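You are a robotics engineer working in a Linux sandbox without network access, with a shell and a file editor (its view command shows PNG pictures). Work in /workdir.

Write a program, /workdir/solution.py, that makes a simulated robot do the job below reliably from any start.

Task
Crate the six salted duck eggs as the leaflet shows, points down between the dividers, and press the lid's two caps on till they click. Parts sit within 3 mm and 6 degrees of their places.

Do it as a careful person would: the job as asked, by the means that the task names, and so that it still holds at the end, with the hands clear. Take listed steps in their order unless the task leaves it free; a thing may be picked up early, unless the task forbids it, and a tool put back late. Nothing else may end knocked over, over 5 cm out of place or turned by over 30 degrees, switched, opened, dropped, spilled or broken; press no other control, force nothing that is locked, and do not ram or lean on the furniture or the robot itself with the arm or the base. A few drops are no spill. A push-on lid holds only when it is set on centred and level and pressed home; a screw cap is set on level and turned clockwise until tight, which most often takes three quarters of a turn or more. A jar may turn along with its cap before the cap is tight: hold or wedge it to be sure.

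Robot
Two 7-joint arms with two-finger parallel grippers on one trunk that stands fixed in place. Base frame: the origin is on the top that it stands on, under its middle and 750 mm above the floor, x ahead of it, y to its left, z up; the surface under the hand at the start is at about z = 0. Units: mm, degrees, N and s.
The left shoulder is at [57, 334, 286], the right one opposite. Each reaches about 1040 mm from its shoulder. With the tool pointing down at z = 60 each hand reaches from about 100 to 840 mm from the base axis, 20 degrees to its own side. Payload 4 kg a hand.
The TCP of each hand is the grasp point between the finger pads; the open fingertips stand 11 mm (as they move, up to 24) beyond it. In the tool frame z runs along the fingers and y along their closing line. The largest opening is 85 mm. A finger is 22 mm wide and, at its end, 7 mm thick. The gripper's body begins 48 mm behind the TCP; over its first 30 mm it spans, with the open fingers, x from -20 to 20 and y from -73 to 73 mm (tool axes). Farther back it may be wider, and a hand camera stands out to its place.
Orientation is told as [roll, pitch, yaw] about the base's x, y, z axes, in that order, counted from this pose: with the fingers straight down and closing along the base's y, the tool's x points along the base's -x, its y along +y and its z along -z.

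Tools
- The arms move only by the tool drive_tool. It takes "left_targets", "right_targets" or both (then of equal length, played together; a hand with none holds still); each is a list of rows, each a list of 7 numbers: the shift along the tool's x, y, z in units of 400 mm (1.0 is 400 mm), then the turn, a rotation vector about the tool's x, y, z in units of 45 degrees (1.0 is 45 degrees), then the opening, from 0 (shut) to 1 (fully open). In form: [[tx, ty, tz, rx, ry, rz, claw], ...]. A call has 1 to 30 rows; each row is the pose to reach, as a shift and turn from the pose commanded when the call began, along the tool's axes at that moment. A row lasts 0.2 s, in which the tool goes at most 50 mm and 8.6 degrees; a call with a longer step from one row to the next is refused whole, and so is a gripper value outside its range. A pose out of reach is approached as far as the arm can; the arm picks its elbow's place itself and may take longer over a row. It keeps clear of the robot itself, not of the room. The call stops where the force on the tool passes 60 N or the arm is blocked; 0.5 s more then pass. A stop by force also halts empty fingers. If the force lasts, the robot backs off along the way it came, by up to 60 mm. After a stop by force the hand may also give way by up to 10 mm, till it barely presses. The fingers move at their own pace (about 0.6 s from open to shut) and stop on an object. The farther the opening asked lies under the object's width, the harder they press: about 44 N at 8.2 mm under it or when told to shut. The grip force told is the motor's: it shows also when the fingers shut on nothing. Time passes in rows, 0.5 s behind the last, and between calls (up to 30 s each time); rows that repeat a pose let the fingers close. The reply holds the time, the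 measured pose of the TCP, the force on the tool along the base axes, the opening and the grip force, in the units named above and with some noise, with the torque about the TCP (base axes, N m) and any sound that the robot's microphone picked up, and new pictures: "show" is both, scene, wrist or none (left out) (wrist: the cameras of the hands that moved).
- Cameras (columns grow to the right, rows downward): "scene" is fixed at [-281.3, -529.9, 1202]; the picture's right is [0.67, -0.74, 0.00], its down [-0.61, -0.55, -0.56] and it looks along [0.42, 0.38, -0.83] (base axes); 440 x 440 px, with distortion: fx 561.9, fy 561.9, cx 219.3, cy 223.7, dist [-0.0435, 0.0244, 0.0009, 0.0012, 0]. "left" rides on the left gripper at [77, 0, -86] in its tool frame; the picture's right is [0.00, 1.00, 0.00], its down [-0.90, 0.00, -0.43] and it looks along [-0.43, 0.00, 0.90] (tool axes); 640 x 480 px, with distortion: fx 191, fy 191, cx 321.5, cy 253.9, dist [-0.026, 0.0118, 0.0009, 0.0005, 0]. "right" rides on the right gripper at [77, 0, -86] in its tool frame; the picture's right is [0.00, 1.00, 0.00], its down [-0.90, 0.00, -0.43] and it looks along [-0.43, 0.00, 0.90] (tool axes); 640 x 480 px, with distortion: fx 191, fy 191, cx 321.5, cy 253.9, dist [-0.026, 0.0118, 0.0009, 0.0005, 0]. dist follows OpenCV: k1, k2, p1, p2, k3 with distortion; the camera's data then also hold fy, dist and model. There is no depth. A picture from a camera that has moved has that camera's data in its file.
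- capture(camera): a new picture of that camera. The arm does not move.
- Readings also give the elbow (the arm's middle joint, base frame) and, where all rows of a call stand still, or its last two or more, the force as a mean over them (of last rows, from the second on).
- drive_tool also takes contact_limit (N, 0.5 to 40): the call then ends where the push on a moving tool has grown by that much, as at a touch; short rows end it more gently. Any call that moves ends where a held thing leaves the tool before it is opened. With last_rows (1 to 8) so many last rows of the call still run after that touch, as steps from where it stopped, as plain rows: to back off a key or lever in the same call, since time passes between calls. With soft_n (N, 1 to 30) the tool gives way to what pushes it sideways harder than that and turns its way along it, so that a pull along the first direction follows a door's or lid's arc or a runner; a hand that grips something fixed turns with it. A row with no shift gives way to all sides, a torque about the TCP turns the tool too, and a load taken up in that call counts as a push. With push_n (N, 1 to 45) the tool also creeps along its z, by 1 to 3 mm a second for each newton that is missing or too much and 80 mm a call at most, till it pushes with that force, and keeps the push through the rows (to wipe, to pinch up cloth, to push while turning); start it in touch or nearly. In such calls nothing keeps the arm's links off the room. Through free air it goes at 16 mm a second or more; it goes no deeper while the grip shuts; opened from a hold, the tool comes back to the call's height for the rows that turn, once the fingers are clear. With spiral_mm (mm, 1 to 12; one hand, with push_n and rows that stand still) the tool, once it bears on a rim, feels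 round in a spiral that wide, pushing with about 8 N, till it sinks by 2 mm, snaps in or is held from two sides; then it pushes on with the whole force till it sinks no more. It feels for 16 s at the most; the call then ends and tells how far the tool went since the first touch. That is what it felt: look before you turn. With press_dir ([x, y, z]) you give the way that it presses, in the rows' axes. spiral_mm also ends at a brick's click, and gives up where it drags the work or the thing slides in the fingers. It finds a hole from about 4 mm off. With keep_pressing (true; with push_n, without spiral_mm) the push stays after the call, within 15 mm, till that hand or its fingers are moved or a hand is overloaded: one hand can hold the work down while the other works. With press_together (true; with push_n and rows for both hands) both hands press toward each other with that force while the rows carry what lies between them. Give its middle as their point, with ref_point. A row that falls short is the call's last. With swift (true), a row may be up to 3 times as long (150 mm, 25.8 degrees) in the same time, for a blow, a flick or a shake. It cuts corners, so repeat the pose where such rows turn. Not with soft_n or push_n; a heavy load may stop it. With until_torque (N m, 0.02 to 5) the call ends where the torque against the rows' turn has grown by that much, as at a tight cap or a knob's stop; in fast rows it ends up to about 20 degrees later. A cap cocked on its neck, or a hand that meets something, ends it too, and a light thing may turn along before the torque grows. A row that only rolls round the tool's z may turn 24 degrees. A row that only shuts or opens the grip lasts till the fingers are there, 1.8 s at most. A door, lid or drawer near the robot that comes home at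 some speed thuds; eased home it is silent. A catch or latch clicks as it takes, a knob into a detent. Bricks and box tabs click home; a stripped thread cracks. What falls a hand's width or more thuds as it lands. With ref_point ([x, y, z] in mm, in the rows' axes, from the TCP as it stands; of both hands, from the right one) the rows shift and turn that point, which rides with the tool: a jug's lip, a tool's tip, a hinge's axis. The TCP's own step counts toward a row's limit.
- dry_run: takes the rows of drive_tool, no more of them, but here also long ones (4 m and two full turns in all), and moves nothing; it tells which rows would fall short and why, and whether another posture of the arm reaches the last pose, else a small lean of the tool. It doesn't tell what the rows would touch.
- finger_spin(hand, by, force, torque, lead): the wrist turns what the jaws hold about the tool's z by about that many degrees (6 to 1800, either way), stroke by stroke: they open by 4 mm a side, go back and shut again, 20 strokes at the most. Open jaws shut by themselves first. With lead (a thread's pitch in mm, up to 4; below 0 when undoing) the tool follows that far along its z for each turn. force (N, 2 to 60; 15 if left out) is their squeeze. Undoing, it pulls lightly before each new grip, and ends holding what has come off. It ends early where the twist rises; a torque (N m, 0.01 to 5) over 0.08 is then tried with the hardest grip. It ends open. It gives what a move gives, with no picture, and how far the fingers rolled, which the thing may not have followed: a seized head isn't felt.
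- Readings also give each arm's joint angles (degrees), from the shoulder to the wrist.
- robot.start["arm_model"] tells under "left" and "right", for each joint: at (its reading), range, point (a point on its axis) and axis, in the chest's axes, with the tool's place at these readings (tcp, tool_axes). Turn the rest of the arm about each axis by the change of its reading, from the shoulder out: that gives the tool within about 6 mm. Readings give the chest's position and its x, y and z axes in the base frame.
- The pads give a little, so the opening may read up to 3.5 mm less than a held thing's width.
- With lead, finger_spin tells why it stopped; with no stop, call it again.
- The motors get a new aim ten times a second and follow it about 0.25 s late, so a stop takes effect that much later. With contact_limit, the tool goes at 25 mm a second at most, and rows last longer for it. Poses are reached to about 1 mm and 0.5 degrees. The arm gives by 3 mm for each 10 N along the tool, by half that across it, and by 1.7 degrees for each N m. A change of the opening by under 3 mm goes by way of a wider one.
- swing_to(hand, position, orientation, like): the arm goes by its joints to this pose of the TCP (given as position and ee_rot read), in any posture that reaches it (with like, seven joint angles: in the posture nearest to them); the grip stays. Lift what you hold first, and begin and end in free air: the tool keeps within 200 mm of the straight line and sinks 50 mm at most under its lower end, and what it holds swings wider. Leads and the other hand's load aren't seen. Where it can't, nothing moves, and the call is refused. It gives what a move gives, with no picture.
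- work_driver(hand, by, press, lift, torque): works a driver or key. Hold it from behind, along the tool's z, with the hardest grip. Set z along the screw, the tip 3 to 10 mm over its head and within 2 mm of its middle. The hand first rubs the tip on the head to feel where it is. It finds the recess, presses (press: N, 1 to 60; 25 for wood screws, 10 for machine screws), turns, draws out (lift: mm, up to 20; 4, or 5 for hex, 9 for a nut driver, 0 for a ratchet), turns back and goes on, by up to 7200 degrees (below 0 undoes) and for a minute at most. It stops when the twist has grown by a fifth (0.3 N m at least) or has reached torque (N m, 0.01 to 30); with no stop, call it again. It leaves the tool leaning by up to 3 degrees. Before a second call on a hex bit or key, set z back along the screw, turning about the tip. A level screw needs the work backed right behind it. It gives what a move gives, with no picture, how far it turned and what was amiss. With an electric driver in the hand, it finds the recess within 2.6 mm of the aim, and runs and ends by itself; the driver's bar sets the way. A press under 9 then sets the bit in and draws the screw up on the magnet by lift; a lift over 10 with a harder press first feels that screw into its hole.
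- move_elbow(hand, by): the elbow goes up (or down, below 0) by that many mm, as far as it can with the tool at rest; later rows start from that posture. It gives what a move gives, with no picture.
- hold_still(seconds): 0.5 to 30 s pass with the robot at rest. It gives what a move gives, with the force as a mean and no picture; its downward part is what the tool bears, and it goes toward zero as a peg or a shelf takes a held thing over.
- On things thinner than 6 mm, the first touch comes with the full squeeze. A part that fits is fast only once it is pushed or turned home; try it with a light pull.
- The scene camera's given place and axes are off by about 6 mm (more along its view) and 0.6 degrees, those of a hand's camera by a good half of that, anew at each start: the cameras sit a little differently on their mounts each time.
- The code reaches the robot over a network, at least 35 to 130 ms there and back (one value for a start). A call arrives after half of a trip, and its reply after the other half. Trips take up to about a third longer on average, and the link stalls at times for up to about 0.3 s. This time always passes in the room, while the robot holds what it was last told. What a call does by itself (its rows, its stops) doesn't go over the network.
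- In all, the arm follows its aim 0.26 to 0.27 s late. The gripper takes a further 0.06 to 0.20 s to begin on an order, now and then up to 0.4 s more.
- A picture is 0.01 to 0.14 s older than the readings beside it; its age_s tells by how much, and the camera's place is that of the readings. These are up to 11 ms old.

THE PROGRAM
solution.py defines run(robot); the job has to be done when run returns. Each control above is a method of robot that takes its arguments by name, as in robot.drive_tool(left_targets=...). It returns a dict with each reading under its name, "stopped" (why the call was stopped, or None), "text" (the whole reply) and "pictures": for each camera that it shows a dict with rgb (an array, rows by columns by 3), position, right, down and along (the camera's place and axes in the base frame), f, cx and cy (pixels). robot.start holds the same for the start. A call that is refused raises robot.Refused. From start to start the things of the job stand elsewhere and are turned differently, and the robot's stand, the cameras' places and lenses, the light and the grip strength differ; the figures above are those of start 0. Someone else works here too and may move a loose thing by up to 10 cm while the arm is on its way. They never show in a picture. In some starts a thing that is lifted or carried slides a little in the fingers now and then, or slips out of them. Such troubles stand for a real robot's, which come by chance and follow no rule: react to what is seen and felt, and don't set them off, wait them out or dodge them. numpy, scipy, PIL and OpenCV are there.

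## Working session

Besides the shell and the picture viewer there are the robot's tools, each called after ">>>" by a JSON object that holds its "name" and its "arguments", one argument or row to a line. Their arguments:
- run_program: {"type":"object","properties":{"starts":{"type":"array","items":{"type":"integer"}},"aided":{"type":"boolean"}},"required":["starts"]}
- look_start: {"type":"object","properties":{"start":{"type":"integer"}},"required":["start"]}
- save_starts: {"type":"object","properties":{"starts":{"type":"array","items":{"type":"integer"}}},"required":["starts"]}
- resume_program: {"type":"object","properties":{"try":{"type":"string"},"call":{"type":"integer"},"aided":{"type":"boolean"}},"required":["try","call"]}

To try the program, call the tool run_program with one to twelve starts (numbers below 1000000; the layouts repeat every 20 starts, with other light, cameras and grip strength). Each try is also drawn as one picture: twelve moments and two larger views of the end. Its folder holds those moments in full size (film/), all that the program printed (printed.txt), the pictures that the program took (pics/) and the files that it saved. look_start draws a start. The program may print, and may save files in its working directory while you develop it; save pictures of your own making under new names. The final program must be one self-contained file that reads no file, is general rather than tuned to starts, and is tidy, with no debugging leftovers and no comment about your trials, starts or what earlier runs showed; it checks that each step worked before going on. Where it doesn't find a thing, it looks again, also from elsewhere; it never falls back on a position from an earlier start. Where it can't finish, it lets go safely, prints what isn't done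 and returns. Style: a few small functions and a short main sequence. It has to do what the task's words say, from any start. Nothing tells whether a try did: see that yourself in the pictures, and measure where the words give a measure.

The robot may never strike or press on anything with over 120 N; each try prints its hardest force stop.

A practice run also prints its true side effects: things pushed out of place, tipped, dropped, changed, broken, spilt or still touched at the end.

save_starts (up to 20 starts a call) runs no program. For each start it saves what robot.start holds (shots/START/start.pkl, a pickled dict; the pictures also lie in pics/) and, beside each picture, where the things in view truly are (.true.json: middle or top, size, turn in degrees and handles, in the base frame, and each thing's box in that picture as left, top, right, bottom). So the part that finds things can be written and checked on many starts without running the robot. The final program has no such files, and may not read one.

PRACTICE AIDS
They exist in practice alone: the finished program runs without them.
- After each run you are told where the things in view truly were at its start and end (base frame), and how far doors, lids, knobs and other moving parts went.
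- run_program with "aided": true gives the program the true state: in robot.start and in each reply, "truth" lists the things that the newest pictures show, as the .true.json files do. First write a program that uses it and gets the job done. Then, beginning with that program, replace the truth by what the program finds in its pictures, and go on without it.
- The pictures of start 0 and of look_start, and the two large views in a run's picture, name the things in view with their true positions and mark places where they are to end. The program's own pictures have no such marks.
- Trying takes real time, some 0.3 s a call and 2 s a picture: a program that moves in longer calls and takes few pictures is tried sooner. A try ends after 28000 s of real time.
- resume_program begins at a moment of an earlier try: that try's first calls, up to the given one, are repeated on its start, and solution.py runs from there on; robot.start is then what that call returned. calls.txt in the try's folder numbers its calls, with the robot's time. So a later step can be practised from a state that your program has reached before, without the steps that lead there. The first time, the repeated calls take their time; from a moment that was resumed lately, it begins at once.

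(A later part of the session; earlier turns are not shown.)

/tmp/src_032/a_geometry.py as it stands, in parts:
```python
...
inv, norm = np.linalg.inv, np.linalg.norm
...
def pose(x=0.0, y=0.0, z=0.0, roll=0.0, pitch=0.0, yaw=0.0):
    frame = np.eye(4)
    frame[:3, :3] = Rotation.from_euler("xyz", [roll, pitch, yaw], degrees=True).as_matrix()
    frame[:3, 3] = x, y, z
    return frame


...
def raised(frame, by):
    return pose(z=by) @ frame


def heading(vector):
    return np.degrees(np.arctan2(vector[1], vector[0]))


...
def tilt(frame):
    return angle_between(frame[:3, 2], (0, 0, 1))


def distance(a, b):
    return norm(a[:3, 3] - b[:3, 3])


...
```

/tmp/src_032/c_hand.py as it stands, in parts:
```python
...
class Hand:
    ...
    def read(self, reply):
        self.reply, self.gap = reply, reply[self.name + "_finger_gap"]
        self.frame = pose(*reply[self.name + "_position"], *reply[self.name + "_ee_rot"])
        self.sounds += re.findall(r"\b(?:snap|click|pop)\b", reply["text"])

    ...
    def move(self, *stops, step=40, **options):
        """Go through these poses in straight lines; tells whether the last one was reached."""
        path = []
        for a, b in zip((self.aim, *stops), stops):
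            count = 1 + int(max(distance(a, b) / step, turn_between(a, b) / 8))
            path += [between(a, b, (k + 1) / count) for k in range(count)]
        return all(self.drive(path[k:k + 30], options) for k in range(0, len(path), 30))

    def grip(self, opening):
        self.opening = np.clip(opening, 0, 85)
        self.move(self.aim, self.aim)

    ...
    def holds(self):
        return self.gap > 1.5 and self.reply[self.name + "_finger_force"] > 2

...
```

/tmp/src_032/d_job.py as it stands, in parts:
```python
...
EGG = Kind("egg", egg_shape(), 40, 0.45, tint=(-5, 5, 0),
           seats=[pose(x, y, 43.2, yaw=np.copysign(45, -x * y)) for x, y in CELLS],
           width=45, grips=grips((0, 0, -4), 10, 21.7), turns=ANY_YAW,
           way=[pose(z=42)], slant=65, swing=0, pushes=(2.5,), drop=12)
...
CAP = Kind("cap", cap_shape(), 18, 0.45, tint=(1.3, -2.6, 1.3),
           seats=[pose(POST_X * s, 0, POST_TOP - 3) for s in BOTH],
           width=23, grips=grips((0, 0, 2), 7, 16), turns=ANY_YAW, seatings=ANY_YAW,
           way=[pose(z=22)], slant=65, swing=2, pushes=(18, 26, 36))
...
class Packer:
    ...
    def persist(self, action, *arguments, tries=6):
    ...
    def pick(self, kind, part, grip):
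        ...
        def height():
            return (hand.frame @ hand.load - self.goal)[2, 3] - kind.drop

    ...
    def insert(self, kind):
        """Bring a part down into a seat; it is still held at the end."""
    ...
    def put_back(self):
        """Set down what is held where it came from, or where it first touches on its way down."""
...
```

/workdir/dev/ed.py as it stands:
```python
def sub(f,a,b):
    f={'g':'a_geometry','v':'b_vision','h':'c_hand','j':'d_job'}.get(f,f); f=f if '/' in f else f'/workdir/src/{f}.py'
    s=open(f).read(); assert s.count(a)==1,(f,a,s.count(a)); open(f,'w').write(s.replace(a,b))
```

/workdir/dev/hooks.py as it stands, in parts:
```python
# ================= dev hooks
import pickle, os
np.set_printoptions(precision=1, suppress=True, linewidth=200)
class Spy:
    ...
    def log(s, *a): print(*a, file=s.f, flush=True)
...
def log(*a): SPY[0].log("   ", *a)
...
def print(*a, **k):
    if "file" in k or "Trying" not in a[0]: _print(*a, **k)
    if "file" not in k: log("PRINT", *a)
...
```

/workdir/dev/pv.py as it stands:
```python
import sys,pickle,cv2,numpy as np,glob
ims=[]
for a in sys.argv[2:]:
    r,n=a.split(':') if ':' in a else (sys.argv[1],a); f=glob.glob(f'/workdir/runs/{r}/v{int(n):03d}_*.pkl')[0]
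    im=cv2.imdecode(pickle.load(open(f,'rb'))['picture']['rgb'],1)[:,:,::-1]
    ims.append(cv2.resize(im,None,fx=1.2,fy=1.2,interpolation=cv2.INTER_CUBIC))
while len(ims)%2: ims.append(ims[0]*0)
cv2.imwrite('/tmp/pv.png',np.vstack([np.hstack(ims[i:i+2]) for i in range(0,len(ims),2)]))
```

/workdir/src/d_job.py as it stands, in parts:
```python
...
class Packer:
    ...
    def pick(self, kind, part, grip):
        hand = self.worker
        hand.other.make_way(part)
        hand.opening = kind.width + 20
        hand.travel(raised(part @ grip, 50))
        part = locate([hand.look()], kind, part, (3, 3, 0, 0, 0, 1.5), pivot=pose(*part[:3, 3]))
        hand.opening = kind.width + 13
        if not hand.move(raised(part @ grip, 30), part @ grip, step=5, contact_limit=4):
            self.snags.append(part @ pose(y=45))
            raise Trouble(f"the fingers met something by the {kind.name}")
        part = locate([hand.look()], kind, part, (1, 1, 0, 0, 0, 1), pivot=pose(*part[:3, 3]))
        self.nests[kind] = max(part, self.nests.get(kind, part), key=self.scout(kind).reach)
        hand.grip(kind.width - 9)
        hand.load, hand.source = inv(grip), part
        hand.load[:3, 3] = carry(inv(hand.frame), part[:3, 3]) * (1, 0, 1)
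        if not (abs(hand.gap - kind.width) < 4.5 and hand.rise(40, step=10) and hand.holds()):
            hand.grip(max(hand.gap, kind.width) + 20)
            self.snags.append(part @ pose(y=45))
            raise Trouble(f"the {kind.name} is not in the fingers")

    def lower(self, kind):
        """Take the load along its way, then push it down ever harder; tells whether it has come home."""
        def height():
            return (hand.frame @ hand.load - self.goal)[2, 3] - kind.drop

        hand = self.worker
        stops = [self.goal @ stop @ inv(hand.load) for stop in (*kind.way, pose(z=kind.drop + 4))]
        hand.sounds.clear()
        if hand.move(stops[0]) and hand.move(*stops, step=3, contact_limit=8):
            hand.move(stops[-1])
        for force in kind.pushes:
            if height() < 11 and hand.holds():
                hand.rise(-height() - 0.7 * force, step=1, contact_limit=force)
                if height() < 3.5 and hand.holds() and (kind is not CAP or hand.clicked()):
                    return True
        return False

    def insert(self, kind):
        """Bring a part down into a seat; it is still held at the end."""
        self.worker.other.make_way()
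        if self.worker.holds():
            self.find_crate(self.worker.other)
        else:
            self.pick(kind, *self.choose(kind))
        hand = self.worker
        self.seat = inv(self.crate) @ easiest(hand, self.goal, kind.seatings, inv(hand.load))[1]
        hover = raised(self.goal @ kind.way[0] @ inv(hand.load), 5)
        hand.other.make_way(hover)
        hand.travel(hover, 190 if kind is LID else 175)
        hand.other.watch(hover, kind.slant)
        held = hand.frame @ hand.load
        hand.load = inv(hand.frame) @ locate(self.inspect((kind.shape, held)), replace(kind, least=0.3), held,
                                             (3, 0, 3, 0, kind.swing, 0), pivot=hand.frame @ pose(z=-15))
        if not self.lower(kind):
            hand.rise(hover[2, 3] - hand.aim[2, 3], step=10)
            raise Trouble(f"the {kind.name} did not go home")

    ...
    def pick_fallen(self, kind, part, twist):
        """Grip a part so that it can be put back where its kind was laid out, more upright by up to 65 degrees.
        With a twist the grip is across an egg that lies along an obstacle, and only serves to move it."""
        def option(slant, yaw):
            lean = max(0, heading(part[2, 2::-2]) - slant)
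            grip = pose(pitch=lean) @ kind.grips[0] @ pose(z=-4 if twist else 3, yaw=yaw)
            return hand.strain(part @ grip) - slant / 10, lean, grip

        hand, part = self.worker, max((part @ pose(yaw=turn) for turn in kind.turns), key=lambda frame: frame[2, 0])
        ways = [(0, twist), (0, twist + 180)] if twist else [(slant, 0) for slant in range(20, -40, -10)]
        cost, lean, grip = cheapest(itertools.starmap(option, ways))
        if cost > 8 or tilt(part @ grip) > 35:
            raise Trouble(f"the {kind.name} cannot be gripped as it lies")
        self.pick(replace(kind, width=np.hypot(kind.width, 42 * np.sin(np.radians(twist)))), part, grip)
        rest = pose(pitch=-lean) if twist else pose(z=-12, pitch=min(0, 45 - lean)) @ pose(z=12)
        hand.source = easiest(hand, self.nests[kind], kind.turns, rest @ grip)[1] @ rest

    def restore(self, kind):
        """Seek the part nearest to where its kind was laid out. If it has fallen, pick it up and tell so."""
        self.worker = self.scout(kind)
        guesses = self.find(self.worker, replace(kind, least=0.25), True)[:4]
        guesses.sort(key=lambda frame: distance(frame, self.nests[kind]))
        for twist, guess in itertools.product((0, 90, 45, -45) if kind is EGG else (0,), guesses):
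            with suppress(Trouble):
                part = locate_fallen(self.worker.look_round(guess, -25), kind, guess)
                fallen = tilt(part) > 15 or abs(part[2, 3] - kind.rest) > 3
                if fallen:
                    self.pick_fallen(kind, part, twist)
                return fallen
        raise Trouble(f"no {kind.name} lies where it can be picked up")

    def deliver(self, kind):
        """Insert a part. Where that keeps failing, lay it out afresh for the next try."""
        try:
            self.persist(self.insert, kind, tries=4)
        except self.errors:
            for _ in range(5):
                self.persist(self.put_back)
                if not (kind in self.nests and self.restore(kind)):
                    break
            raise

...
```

```bash
cd /workdir && cat > dev/F <<'EOF'
#!/usr/bin/env python3
import sys,re; exec(open('/workdir/dev/core.py').read()); np.set_printoptions(precision=0)
L=open(f'/workdir/runs/{sys.argv[1]}/log.txt').read().split('\n'); n=0
for i,l in enumerate(L):
    if l[:1].isdigit(): n=l.split()[0]
    if 'fit 3' in l and 'fit 3' in L[i-1] and 'fit 3' not in L[i+1]:
        o=[]
        for x in L[i-50:i][4::5]:
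            m=re.match(r'\s+fit 3 \[.*?\] \[(.*)\] d \[(.*)\] score (.*)',x); F=pose(*map(float,m.group(1).split())); o.append((float(m.group(3)),'%s t%.0f h%.0f'%(F[:3,3],tilt(F),heading(F[:3,2]))))
        print(n,*sorted(o)[::-1][:4])
EOF
chmod +x dev/F; dev/F 033_start105; dev/F 033_start103 | head -3; dev/F 033_start111; dev/F 032_start44 | tail -2;  X='fit 3|220 130' W=150 dev/L 033_start111 80 96; X='fit 3|220 130|drive' W=150 dev/L 033_start111 97 160 | grep -E "fit 2|lowered|PRINT|RESULT"
```

```text
407 (0.63, '[ 231. -243.   18.] t90 h-20') (0.62, '[ 231. -243.   18.] t90 h-20') (0.55, '[ 229. -242.   18.] t90 h160') (0.55, '[ 229. -242.   18.] t90 h160')
427 (0.76, '[ 296. -281.   18.] t180 h-2') (0.71, '[ 296. -281.   20.] t0 h0') (0.36, '[ 296. -280.   15.] t90 h-81') (0.35, '[ 295. -282.   14.] t90 h17')
447 (0.59, '[ 293. -277.   19.] t90 h-87') (0.57, '[ 292. -275.   19.] t90 h92') (0.5, '[ 292. -278.   14.] t0 h-0') (0.38, '[ 292. -278.   13.] t180 h87')
467 (0.62, '[ 292. -259.   19.] t90 h89') (0.61, '[ 292. -259.   19.] t90 h89') (0.61, '[ 292. -259.   19.] t90 h89') (0.59, '[ 292. -261.   19.] t90 h-90')
487 (0.75, '[ 294. -283.   17.] t180 h-0') (0.7, '[ 294. -283.   20.] t0 h0') (0.4, '[ 292. -284.   13.] t90 h8') (0.39, '[ 292. -284.   13.] t90 h7')
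533 (0.58, '[ 291. -278.   19.] t90 h-88') (0.58, '[ 291. -276.   18.] t90 h90') (0.57, '[ 291. -276.   18.] t90 h90') (0.5, '[ 291. -280.   14.] t0 h0')
553 (0.82, '[ 296. -281.   18.] t0 h0') (0.61, '[ 296. -281.   16.] t180 h46') (0.4, '[ 296. -280.   13.] t90 h-82') (0.4, '[ 295. -282.   12.] t90 h9')
381 (0.72, '[332. -24.  10.] t0 h0') (0.49, '[332. -24.   7.] t180 h1') (0.41, '[333. -25.   5.] t90 h149') (0.37, '[331. -25.   2.] t90 h59')
410 (0.69, '[332. -24.  10.] t0 h0') (0.52, '[332. -24.   7.] t180 h178') (0.42, '[333. -25.   5.] t90 h147') (0.36, '[332. -25.   4.] t90 h45')
440 (0.7, '[332. -24.  10.] t0 h0') (0.5, '[332. -24.   8.] t180 h-179') (0.42, '[333. -25.   5.] t90 h150') (0.36, '[332. -25.   5.] t90 h46')
141 (0.61, '[ 186. -304.   27.] t1 h-157') (0.46, '[ 186. -304.   27.] t179 h19') (0.27, '[ 182. -305.   18.] t66 h-158') (0.18, '[ 183. -306.   22.] t83 h-88')
620 (0.63, '[ 384. -218.   25.] t9 h-99') (0.34, '[ 382. -226.   14.] t90 h170') (0.25, '[ 381. -223.   21.] t90 h-8') (0.24, '[ 387. -227.   26.] t168 h130')
639 (0.66, '[ 420. -321.    8.] t0 h20') (0.32, '[ 419. -322.   19.] t177 h-20') (0.2, '[ 422. -326.   14.] t88 h-98') (0.19, '[ 418. -328.    4.] t93 h174')
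80 drive r 170.8  [296.0, -290.1, 230.5] [0.2, -11.7, 179.8] F [1.3, 0.2, 0.7] g 9.2 0.1
    fit 1 [220 129  73] [ 383.7 -229.     8.     0.     0.   -87.9] d [-0.9  1.2  0.   0.   0.  -0.4] score 0.80
    fit 1 [220 129  73] [ 358.  -231.1    8.     0.     0.   -87.8] d [ 1.2  0.5  0.   0.   0.  -0.3] score 0.36
    fit 1 [220 129  73] [ 384.3 -244.5    8.     0.     0.   -87.8] d [-0.5 -0.7  0.   0.   0.  -0.3] score 0.48
    fit 1 [220 129  73] [ 409.6 -227.3    8.     0.     0.   -87.9] d [-0.1  2.1  0.   0.   0.  -0.4] score 0.43
    fit 1 [111   4  35] [ 187. -302.   29.    0.    0.   93.] d [ 0.7  3.   0.   0.   0.  -1.1] score 0.64
82 drive r 176.0  [185.8, -270.0, 160.8] [-0.3, 35.0, 92.7] F [0.8, 1.0, -0.2] g 23.7 0.1
83 drive r 179.0 cl6 [186.2, -270.6, 105.8] [0.0, 35.1, 93.1] F [-0.2, -0.1, -0.4] g 23.7 0.1
    fit 1 [111   4  35] [ 187.2 -305.3   29.     0.     0.    92.6] d [-3.3 -0.1 -0.   0.   0.  -0.4] score 0.66
85 drive r 182.1 cl4 [185.6, -274.4, 54.8] [0.0, 35.2, 92.6] F [0.6, 0.1, -0.2] g 17.2 0.0
    fit 1 [111   4  35] [ 187.  -305.    29.     0.     0.    92.6] d [ 0.3  0.2  0.   0.   0.  -0. ] score 0.68
87 drive r 184.3  [186.1, -274.7, 54.6] [0.1, 35.4, 92.6] F [-0.8, -0.1, 2.2] g 3.9 29.0
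88 drive r 185.9  [186.3, -273.7, 94.7] [0.0, 35.1, 92.7] F [-0.1, 0.2, 0.5] g 3.9 29.3
89 drive r 190.0  [201.9, 21.9, 177.3] [-0.1, 38.8, 179.8] F [0.5, 0.0, 0.4] g 3.9 29.1
90 drive r 193.6 cl6 [203.9, 20.7, 103.1] [-0.1, 38.8, 179.7] F [-0.5, -0.3, -1.2] g 3.9 28.9
91 drive l 196.4  [251.8, 264.6, 217.7] [-0.2, 0.0, 144.9] F [-0.5, -0.1, -0.1] g 10.0 0.1
92 drive l 197.3  [250.5, 204.5, 176.1] [-0.4, -0.3, 144.8] F [-0.4, -0.8, -0.7] g 10.0 0.1
    fit 2 [111   4  35] [235.4  20.6  82.8  -0.1   4.3 179.8] d [ 0.1 -0.   3.5 -0.   0.5 -0. ] score 0.21
    PRINT Trying again: the short divider is not where it was expected
95 drive l 199.9  [380.7, 330.1, 199.3] [0.2, -0.1, -179.9] F [0.0, 0.1, -0.7] g 10.0 0.1
96 drive r 204.0  [379.0, -333.3, 199.1] [-0.3, 0.1, 179.8] F [0.3, 0.3, -0.5] g 3.9 29.2
    fit 2 [111   4  35] [239.3  22.2  82.5  -0.1   3.9 179.9] d [-4.4 -0.   3.2 -0.   0.2  0. ] score 0.20
    PRINT Trying again: the short divider is not where it was expected
    fit 2 [111   4  35] [234.1  23.   83.3   0.2   4.3 179.7] d [ 0.4 -0.   3.  -0.   0.3 -0. ] score 0.23
    PRINT Trying again: the short divider is not where it was expected
    fit 2 [111   4  35] [233.2  20.6  83.2   0.    4.7 180. ] d [-0.1  0.   3.1 -0.   0.9  0. ] score 0.17
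    PRINT Trying again: the short divider is not where it was expected
    fit 2 [111   4  35] [237.2  20.8  82.1   0.1   3.7 179.9] d [-1.7 -0.   1.7  0.   0.  -0. ] score 0.44
```

```bash
cd /workdir && X='fit 3|220 130' W=150 dev/L 033_start103 353 358;  X='fit 3|220 130' W=150 dev/L 033_start103 384 391; python3 dev/pv.py 033_start111 93 94 033_start103:358 033_start103:388
```

```text
353 drive l 654.6  [379.5, 331.4, 199.8] [0.5, -0.3, -179.9] F [-0.6, 0.2, 0.0] g 28.2 0.0
354 drive r 656.2  [298.7, -289.4, 230.0] [0.2, -12.0, -179.7] F [0.4, 0.0, -0.3] g 10.5 0.1
    fit 1 [23 23 18] [333.1 -31.6  18.    0.    0.   90. ] d [ 0.9 -0.6  0.   0.   0.  -0. ] score 0.77
356 drive r 659.4  [328.2, -28.6, 161.0] [0.0, -0.1, -135.0] F [-0.5, 0.8, 0.1] g 43.2 0.1
357 drive r 663.4 cl6 [336.9, -35.1, 83.6] [0.1, -0.2, -135.0] F [0.5, 0.0, 0.4] g 43.2 0.1
384 drive r 725.7 cl6 [333.1, -22.5, 80.3] [-0.1, 0.0, 93.0] F [0.5, -0.5, 0.1] g 43.6 0.1
    fit 1 [23 23 18] [332.3 -24.2   9.6   0.    0.   93.1] d [ 0.1  0.1  0.   0.   0.  -0. ] score 0.90
386 drive r 729.0 cl4 [332.8, -25.4, 32.8] [-0.2, 0.0, 93.0] F [-0.2, -0.6, 0.8] g 36.6 0.0 row 11 (right hand): TOUCH
    PRINT Trying again: no cap lies where it can be picked up
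387 drive r 733.0  [297.2, -290.0, 230.1] [-0.3, -11.9, -179.9] F [-0.3, -0.8, 0.0] g 36.6 0.1
    fit 1 [23 23 18] [332.9 -31.9  18.    0.    0.   90. ] d [ 0.6 -0.4  0.   0.   0.  -0. ] score 0.78
389 drive r 737.0  [332.5, -33.5, 159.9] [0.2, -0.1, -150.1] F [-0.4, 0.6, 0.0] g 43.5 0.1
390 drive r 740.4 cl6 [334.4, -30.9, 103.0] [0.1, -0.1, -150.2] F [1.0, -1.4, 1.9] g 43.0 0.0 row 14 (right hand): TOUCH
    PRINT Trying again: the right hand was stopped on its way
391 drive r 744.3  [299.3, -288.3, 229.9] [0.0, -11.9, -179.8] F [-1.1, -0.9, 0.6] g 43.8 0.0
```

View /tmp/pv.png

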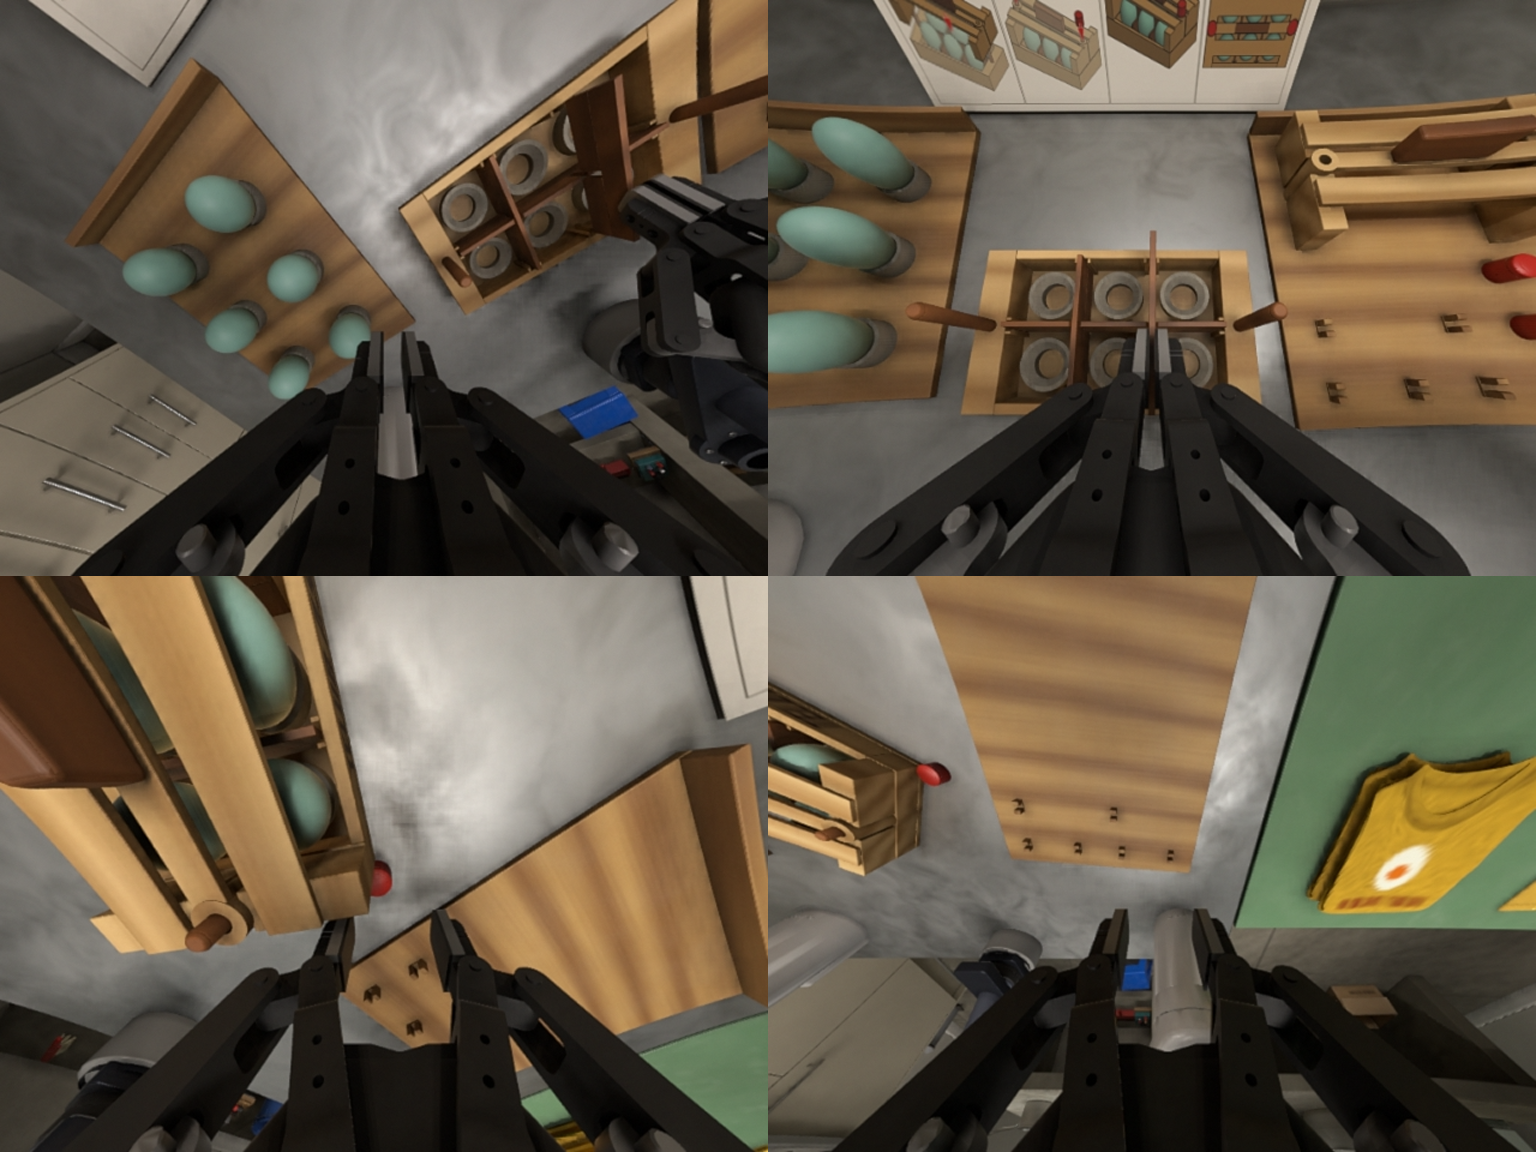

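```bash
cd /workdir && python3 - <<'EOF'
import sys; sys.path.insert(0,'dev')
from ed import sub
sub('j','''replace(kind, least=0.3), held,
                                             (3, 0, 3, 0, kind.swing, 0),''','''replace(kind, least=0.35), held,
                                             (3, 1, 3, 0, kind.swing, 0),''')
sub('j','''        """Insert a part. Where that keeps failing, lay it out afresh for the next try."""
        try:
            self.persist(self.insert, kind, tries=4)
        except self.errors:
            for _ in range(5):''','''        """Insert a part. Where that keeps failing, lay it out afresh for the next try."""
        self.put_back()
        try:
            self.persist(self.insert, kind, tries=4)
        except self.errors:
            for _ in range(8):''')
sub('j','''        self.pick(replace(kind, width=np.hypot(kind.width, 42 * np.sin(np.radians(twist)))), part, grip)
''','''        width = np.ptp(kind.shape.corners @ grip[:3, 1]) if twist else kind.width
        self.pick(replace(kind, width=width), part, grip)
''')
sub('j','''(0, 90, 45, -45) if kind is EGG else (0,)''','''(0, 90, 45, -45) if kind in (EGG, CAP) else (0,)''')
sub('j','''With a twist the grip is across an egg that lies along an obstacle, and only serves to move it.''','''A twisted grip is for one that lies against an obstacle, and only serves to move it.''')
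sub('j','''        if not hand.move(raised(part @ grip, 30), part @ grip, step=5, contact_limit=4):
''','''        hand.move(raised(part @ grip, 30), part @ grip, step=5, contact_limit=4)
        if distance(hand.frame, part @ grip) > 4:
''')
sub('j','''if height() < 11 and hand.holds():''','''if -4 < height() < 11 and hand.holds():''')
EOF
X='fit 3|220 130' W=170 dev/L 033_start104 105 113;  X='fit 3|220 130' W=170 dev/L 033_start106 371 379 | grep -E "fit|PRINT"; X='fit 3|220 130' W=170 dev/L 033_start107 343 353| grep -E "fit|PRINT" | grep -v "score 0.[1-4]" ; X='fit 3|220 130' W=170 dev/L 033_start108 299 309| grep -E "fit|PRINT" | grep -v "score 0.[1-4]"
python3 - <<'EOF'
import re,glob,numpy as np
# distance between the end of the cl4 descent and the following grip call
D=[]
for f in glob.glob('/workdir/runs/033_*/log.txt'):
    L=[l for l in open(f) if re.match(r'\d+ drive',l)]
    for a,b in zip(L,L[1:]):
        if "limit': 4}" in a and 'TOUCH' not in a:
            p,q=(np.array(eval(re.search(r'\[[^]]*\]',x).group(0))) for x in (a,b)); D.append(np.linalg.norm(p-q))
print(np.percentile(D,[50,90,99,100]))
EOF
```

```text
105 drive l 219.9  [431.3, 350.7, 160.1] [-0.1, -0.1, 179.9] F [0.4, -0.2, -0.1] g 64.7 0.1
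106 drive l 222.7 cl6 [429.9, 349.8, 106.7] [-0.2, 0.0, 179.9] F [-0.1, 0.5, 0.6] g 64.7 0.1
    fit 1 [45 45 62] [430.9 350.   40.    0.    0.  180. ] d [-1.1  0.8  0.   0.   0.  -0. ] score 0.71
108 drive l 225.4 cl4 [430.8, 350.0, 57.4] [-0.2, -0.1, 179.9] F [0.3, -0.2, 0.3] g 58.2 0.2
    fit 1 [45 45 62] [ 431.  350.   40.    0.    0. -180.] d [-0.1 -0.1  0.   0.   0.   0. ] score 0.70
110 drive l 227.0  [430.9, 349.3, 57.6] [-0.2, 0.0, 179.9] F [0.6, 1.1, 1.1] g 45.2 18.4
111 drive l 228.6  [430.4, 349.3, 97.7] [-0.1, 0.0, 179.9] F [0.3, 0.3, -0.8] g 36.0 0.1
112 drive l 230.0  [430.4, 349.3, 97.5] [-0.1, 0.0, 179.9] F [0.3, -0.4, -0.2] g 65.0 0.1
    PRINT Trying again: the egg is not in the fingers
113 drive l 232.3  [300.3, 290.2, 230.1] [0.1, -11.9, -179.9] F [0.0, -0.2, 0.8] g 65.0 0.1
    fit 1 [23 23 18] [ 224.3 -398.1   18.     0.     0.   -90. ] d [-1.9  1.8  0.   0.   0.  -0. ] score 0.82
    fit 1 [23 23 18] [ 270.7 -420.6   18.     0.     0.   135. ] d [ 0.8 -1.9  0.   0.   0.   0. ] score 0.82
    fit 1 [23 23 18] [ 262.3 -418.6   18.     0.     0.   -75. ] d [-4.1 -7.7  0.   0.   0.   0. ] score 0.07
    PRINT Trying again: the cap is not where it was expected
    fit 1 [23 23 18] [ 319.5 -408.9   18.     0.     0.    90. ] d [ 1.1  0.5  0.   0.   0.  -0. ] score 0.82
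    fit 1 [23 23 18] [ 224.  -398.1   18.     0.     0.   -90. ] d [-1.9  1.5  0.   0.   0.   0. ] score 0.80
    fit 1 [220 129  73] [ 451.1 -295.2    8.     0.     0.   -90.2] d [ 0.2  1.1  0.   0.   0.  -0.2] score 0.82
    PRINT Trying again: the lid is not where it was expected
    fit 1 [220 129  73] [ 402.1 -259.9    8.     0.     0.   -82.5] d [-0.2 -0.4  0.   0.   0.  -0. ] score 0.80
    fit 1 [220 129  73] [ 418.6 -295.8    8.     0.     0.   -95. ] d [0.7 1.2 0.  0.  0.  0. ] score 0.80
    PRINT Trying again: the lid is not where it was expected
    fit 1 [220 129  73] [ 372.3 -266.6    8.     0.     0.   -95.8] d [-0.8 -0.3  0.   0.   0.  -0.8] score 0.79
[0.4        1.10136083 1.87233195 2.90172363]
```

```bash
cd /workdir && cp -r src /tmp/src_034 && sed -i 's/^import pickle, os$/import pickle, os, warnings; warnings.simplefilter("ignore")/' dev/hooks.py && dev/B
```

```text
(no output)
```

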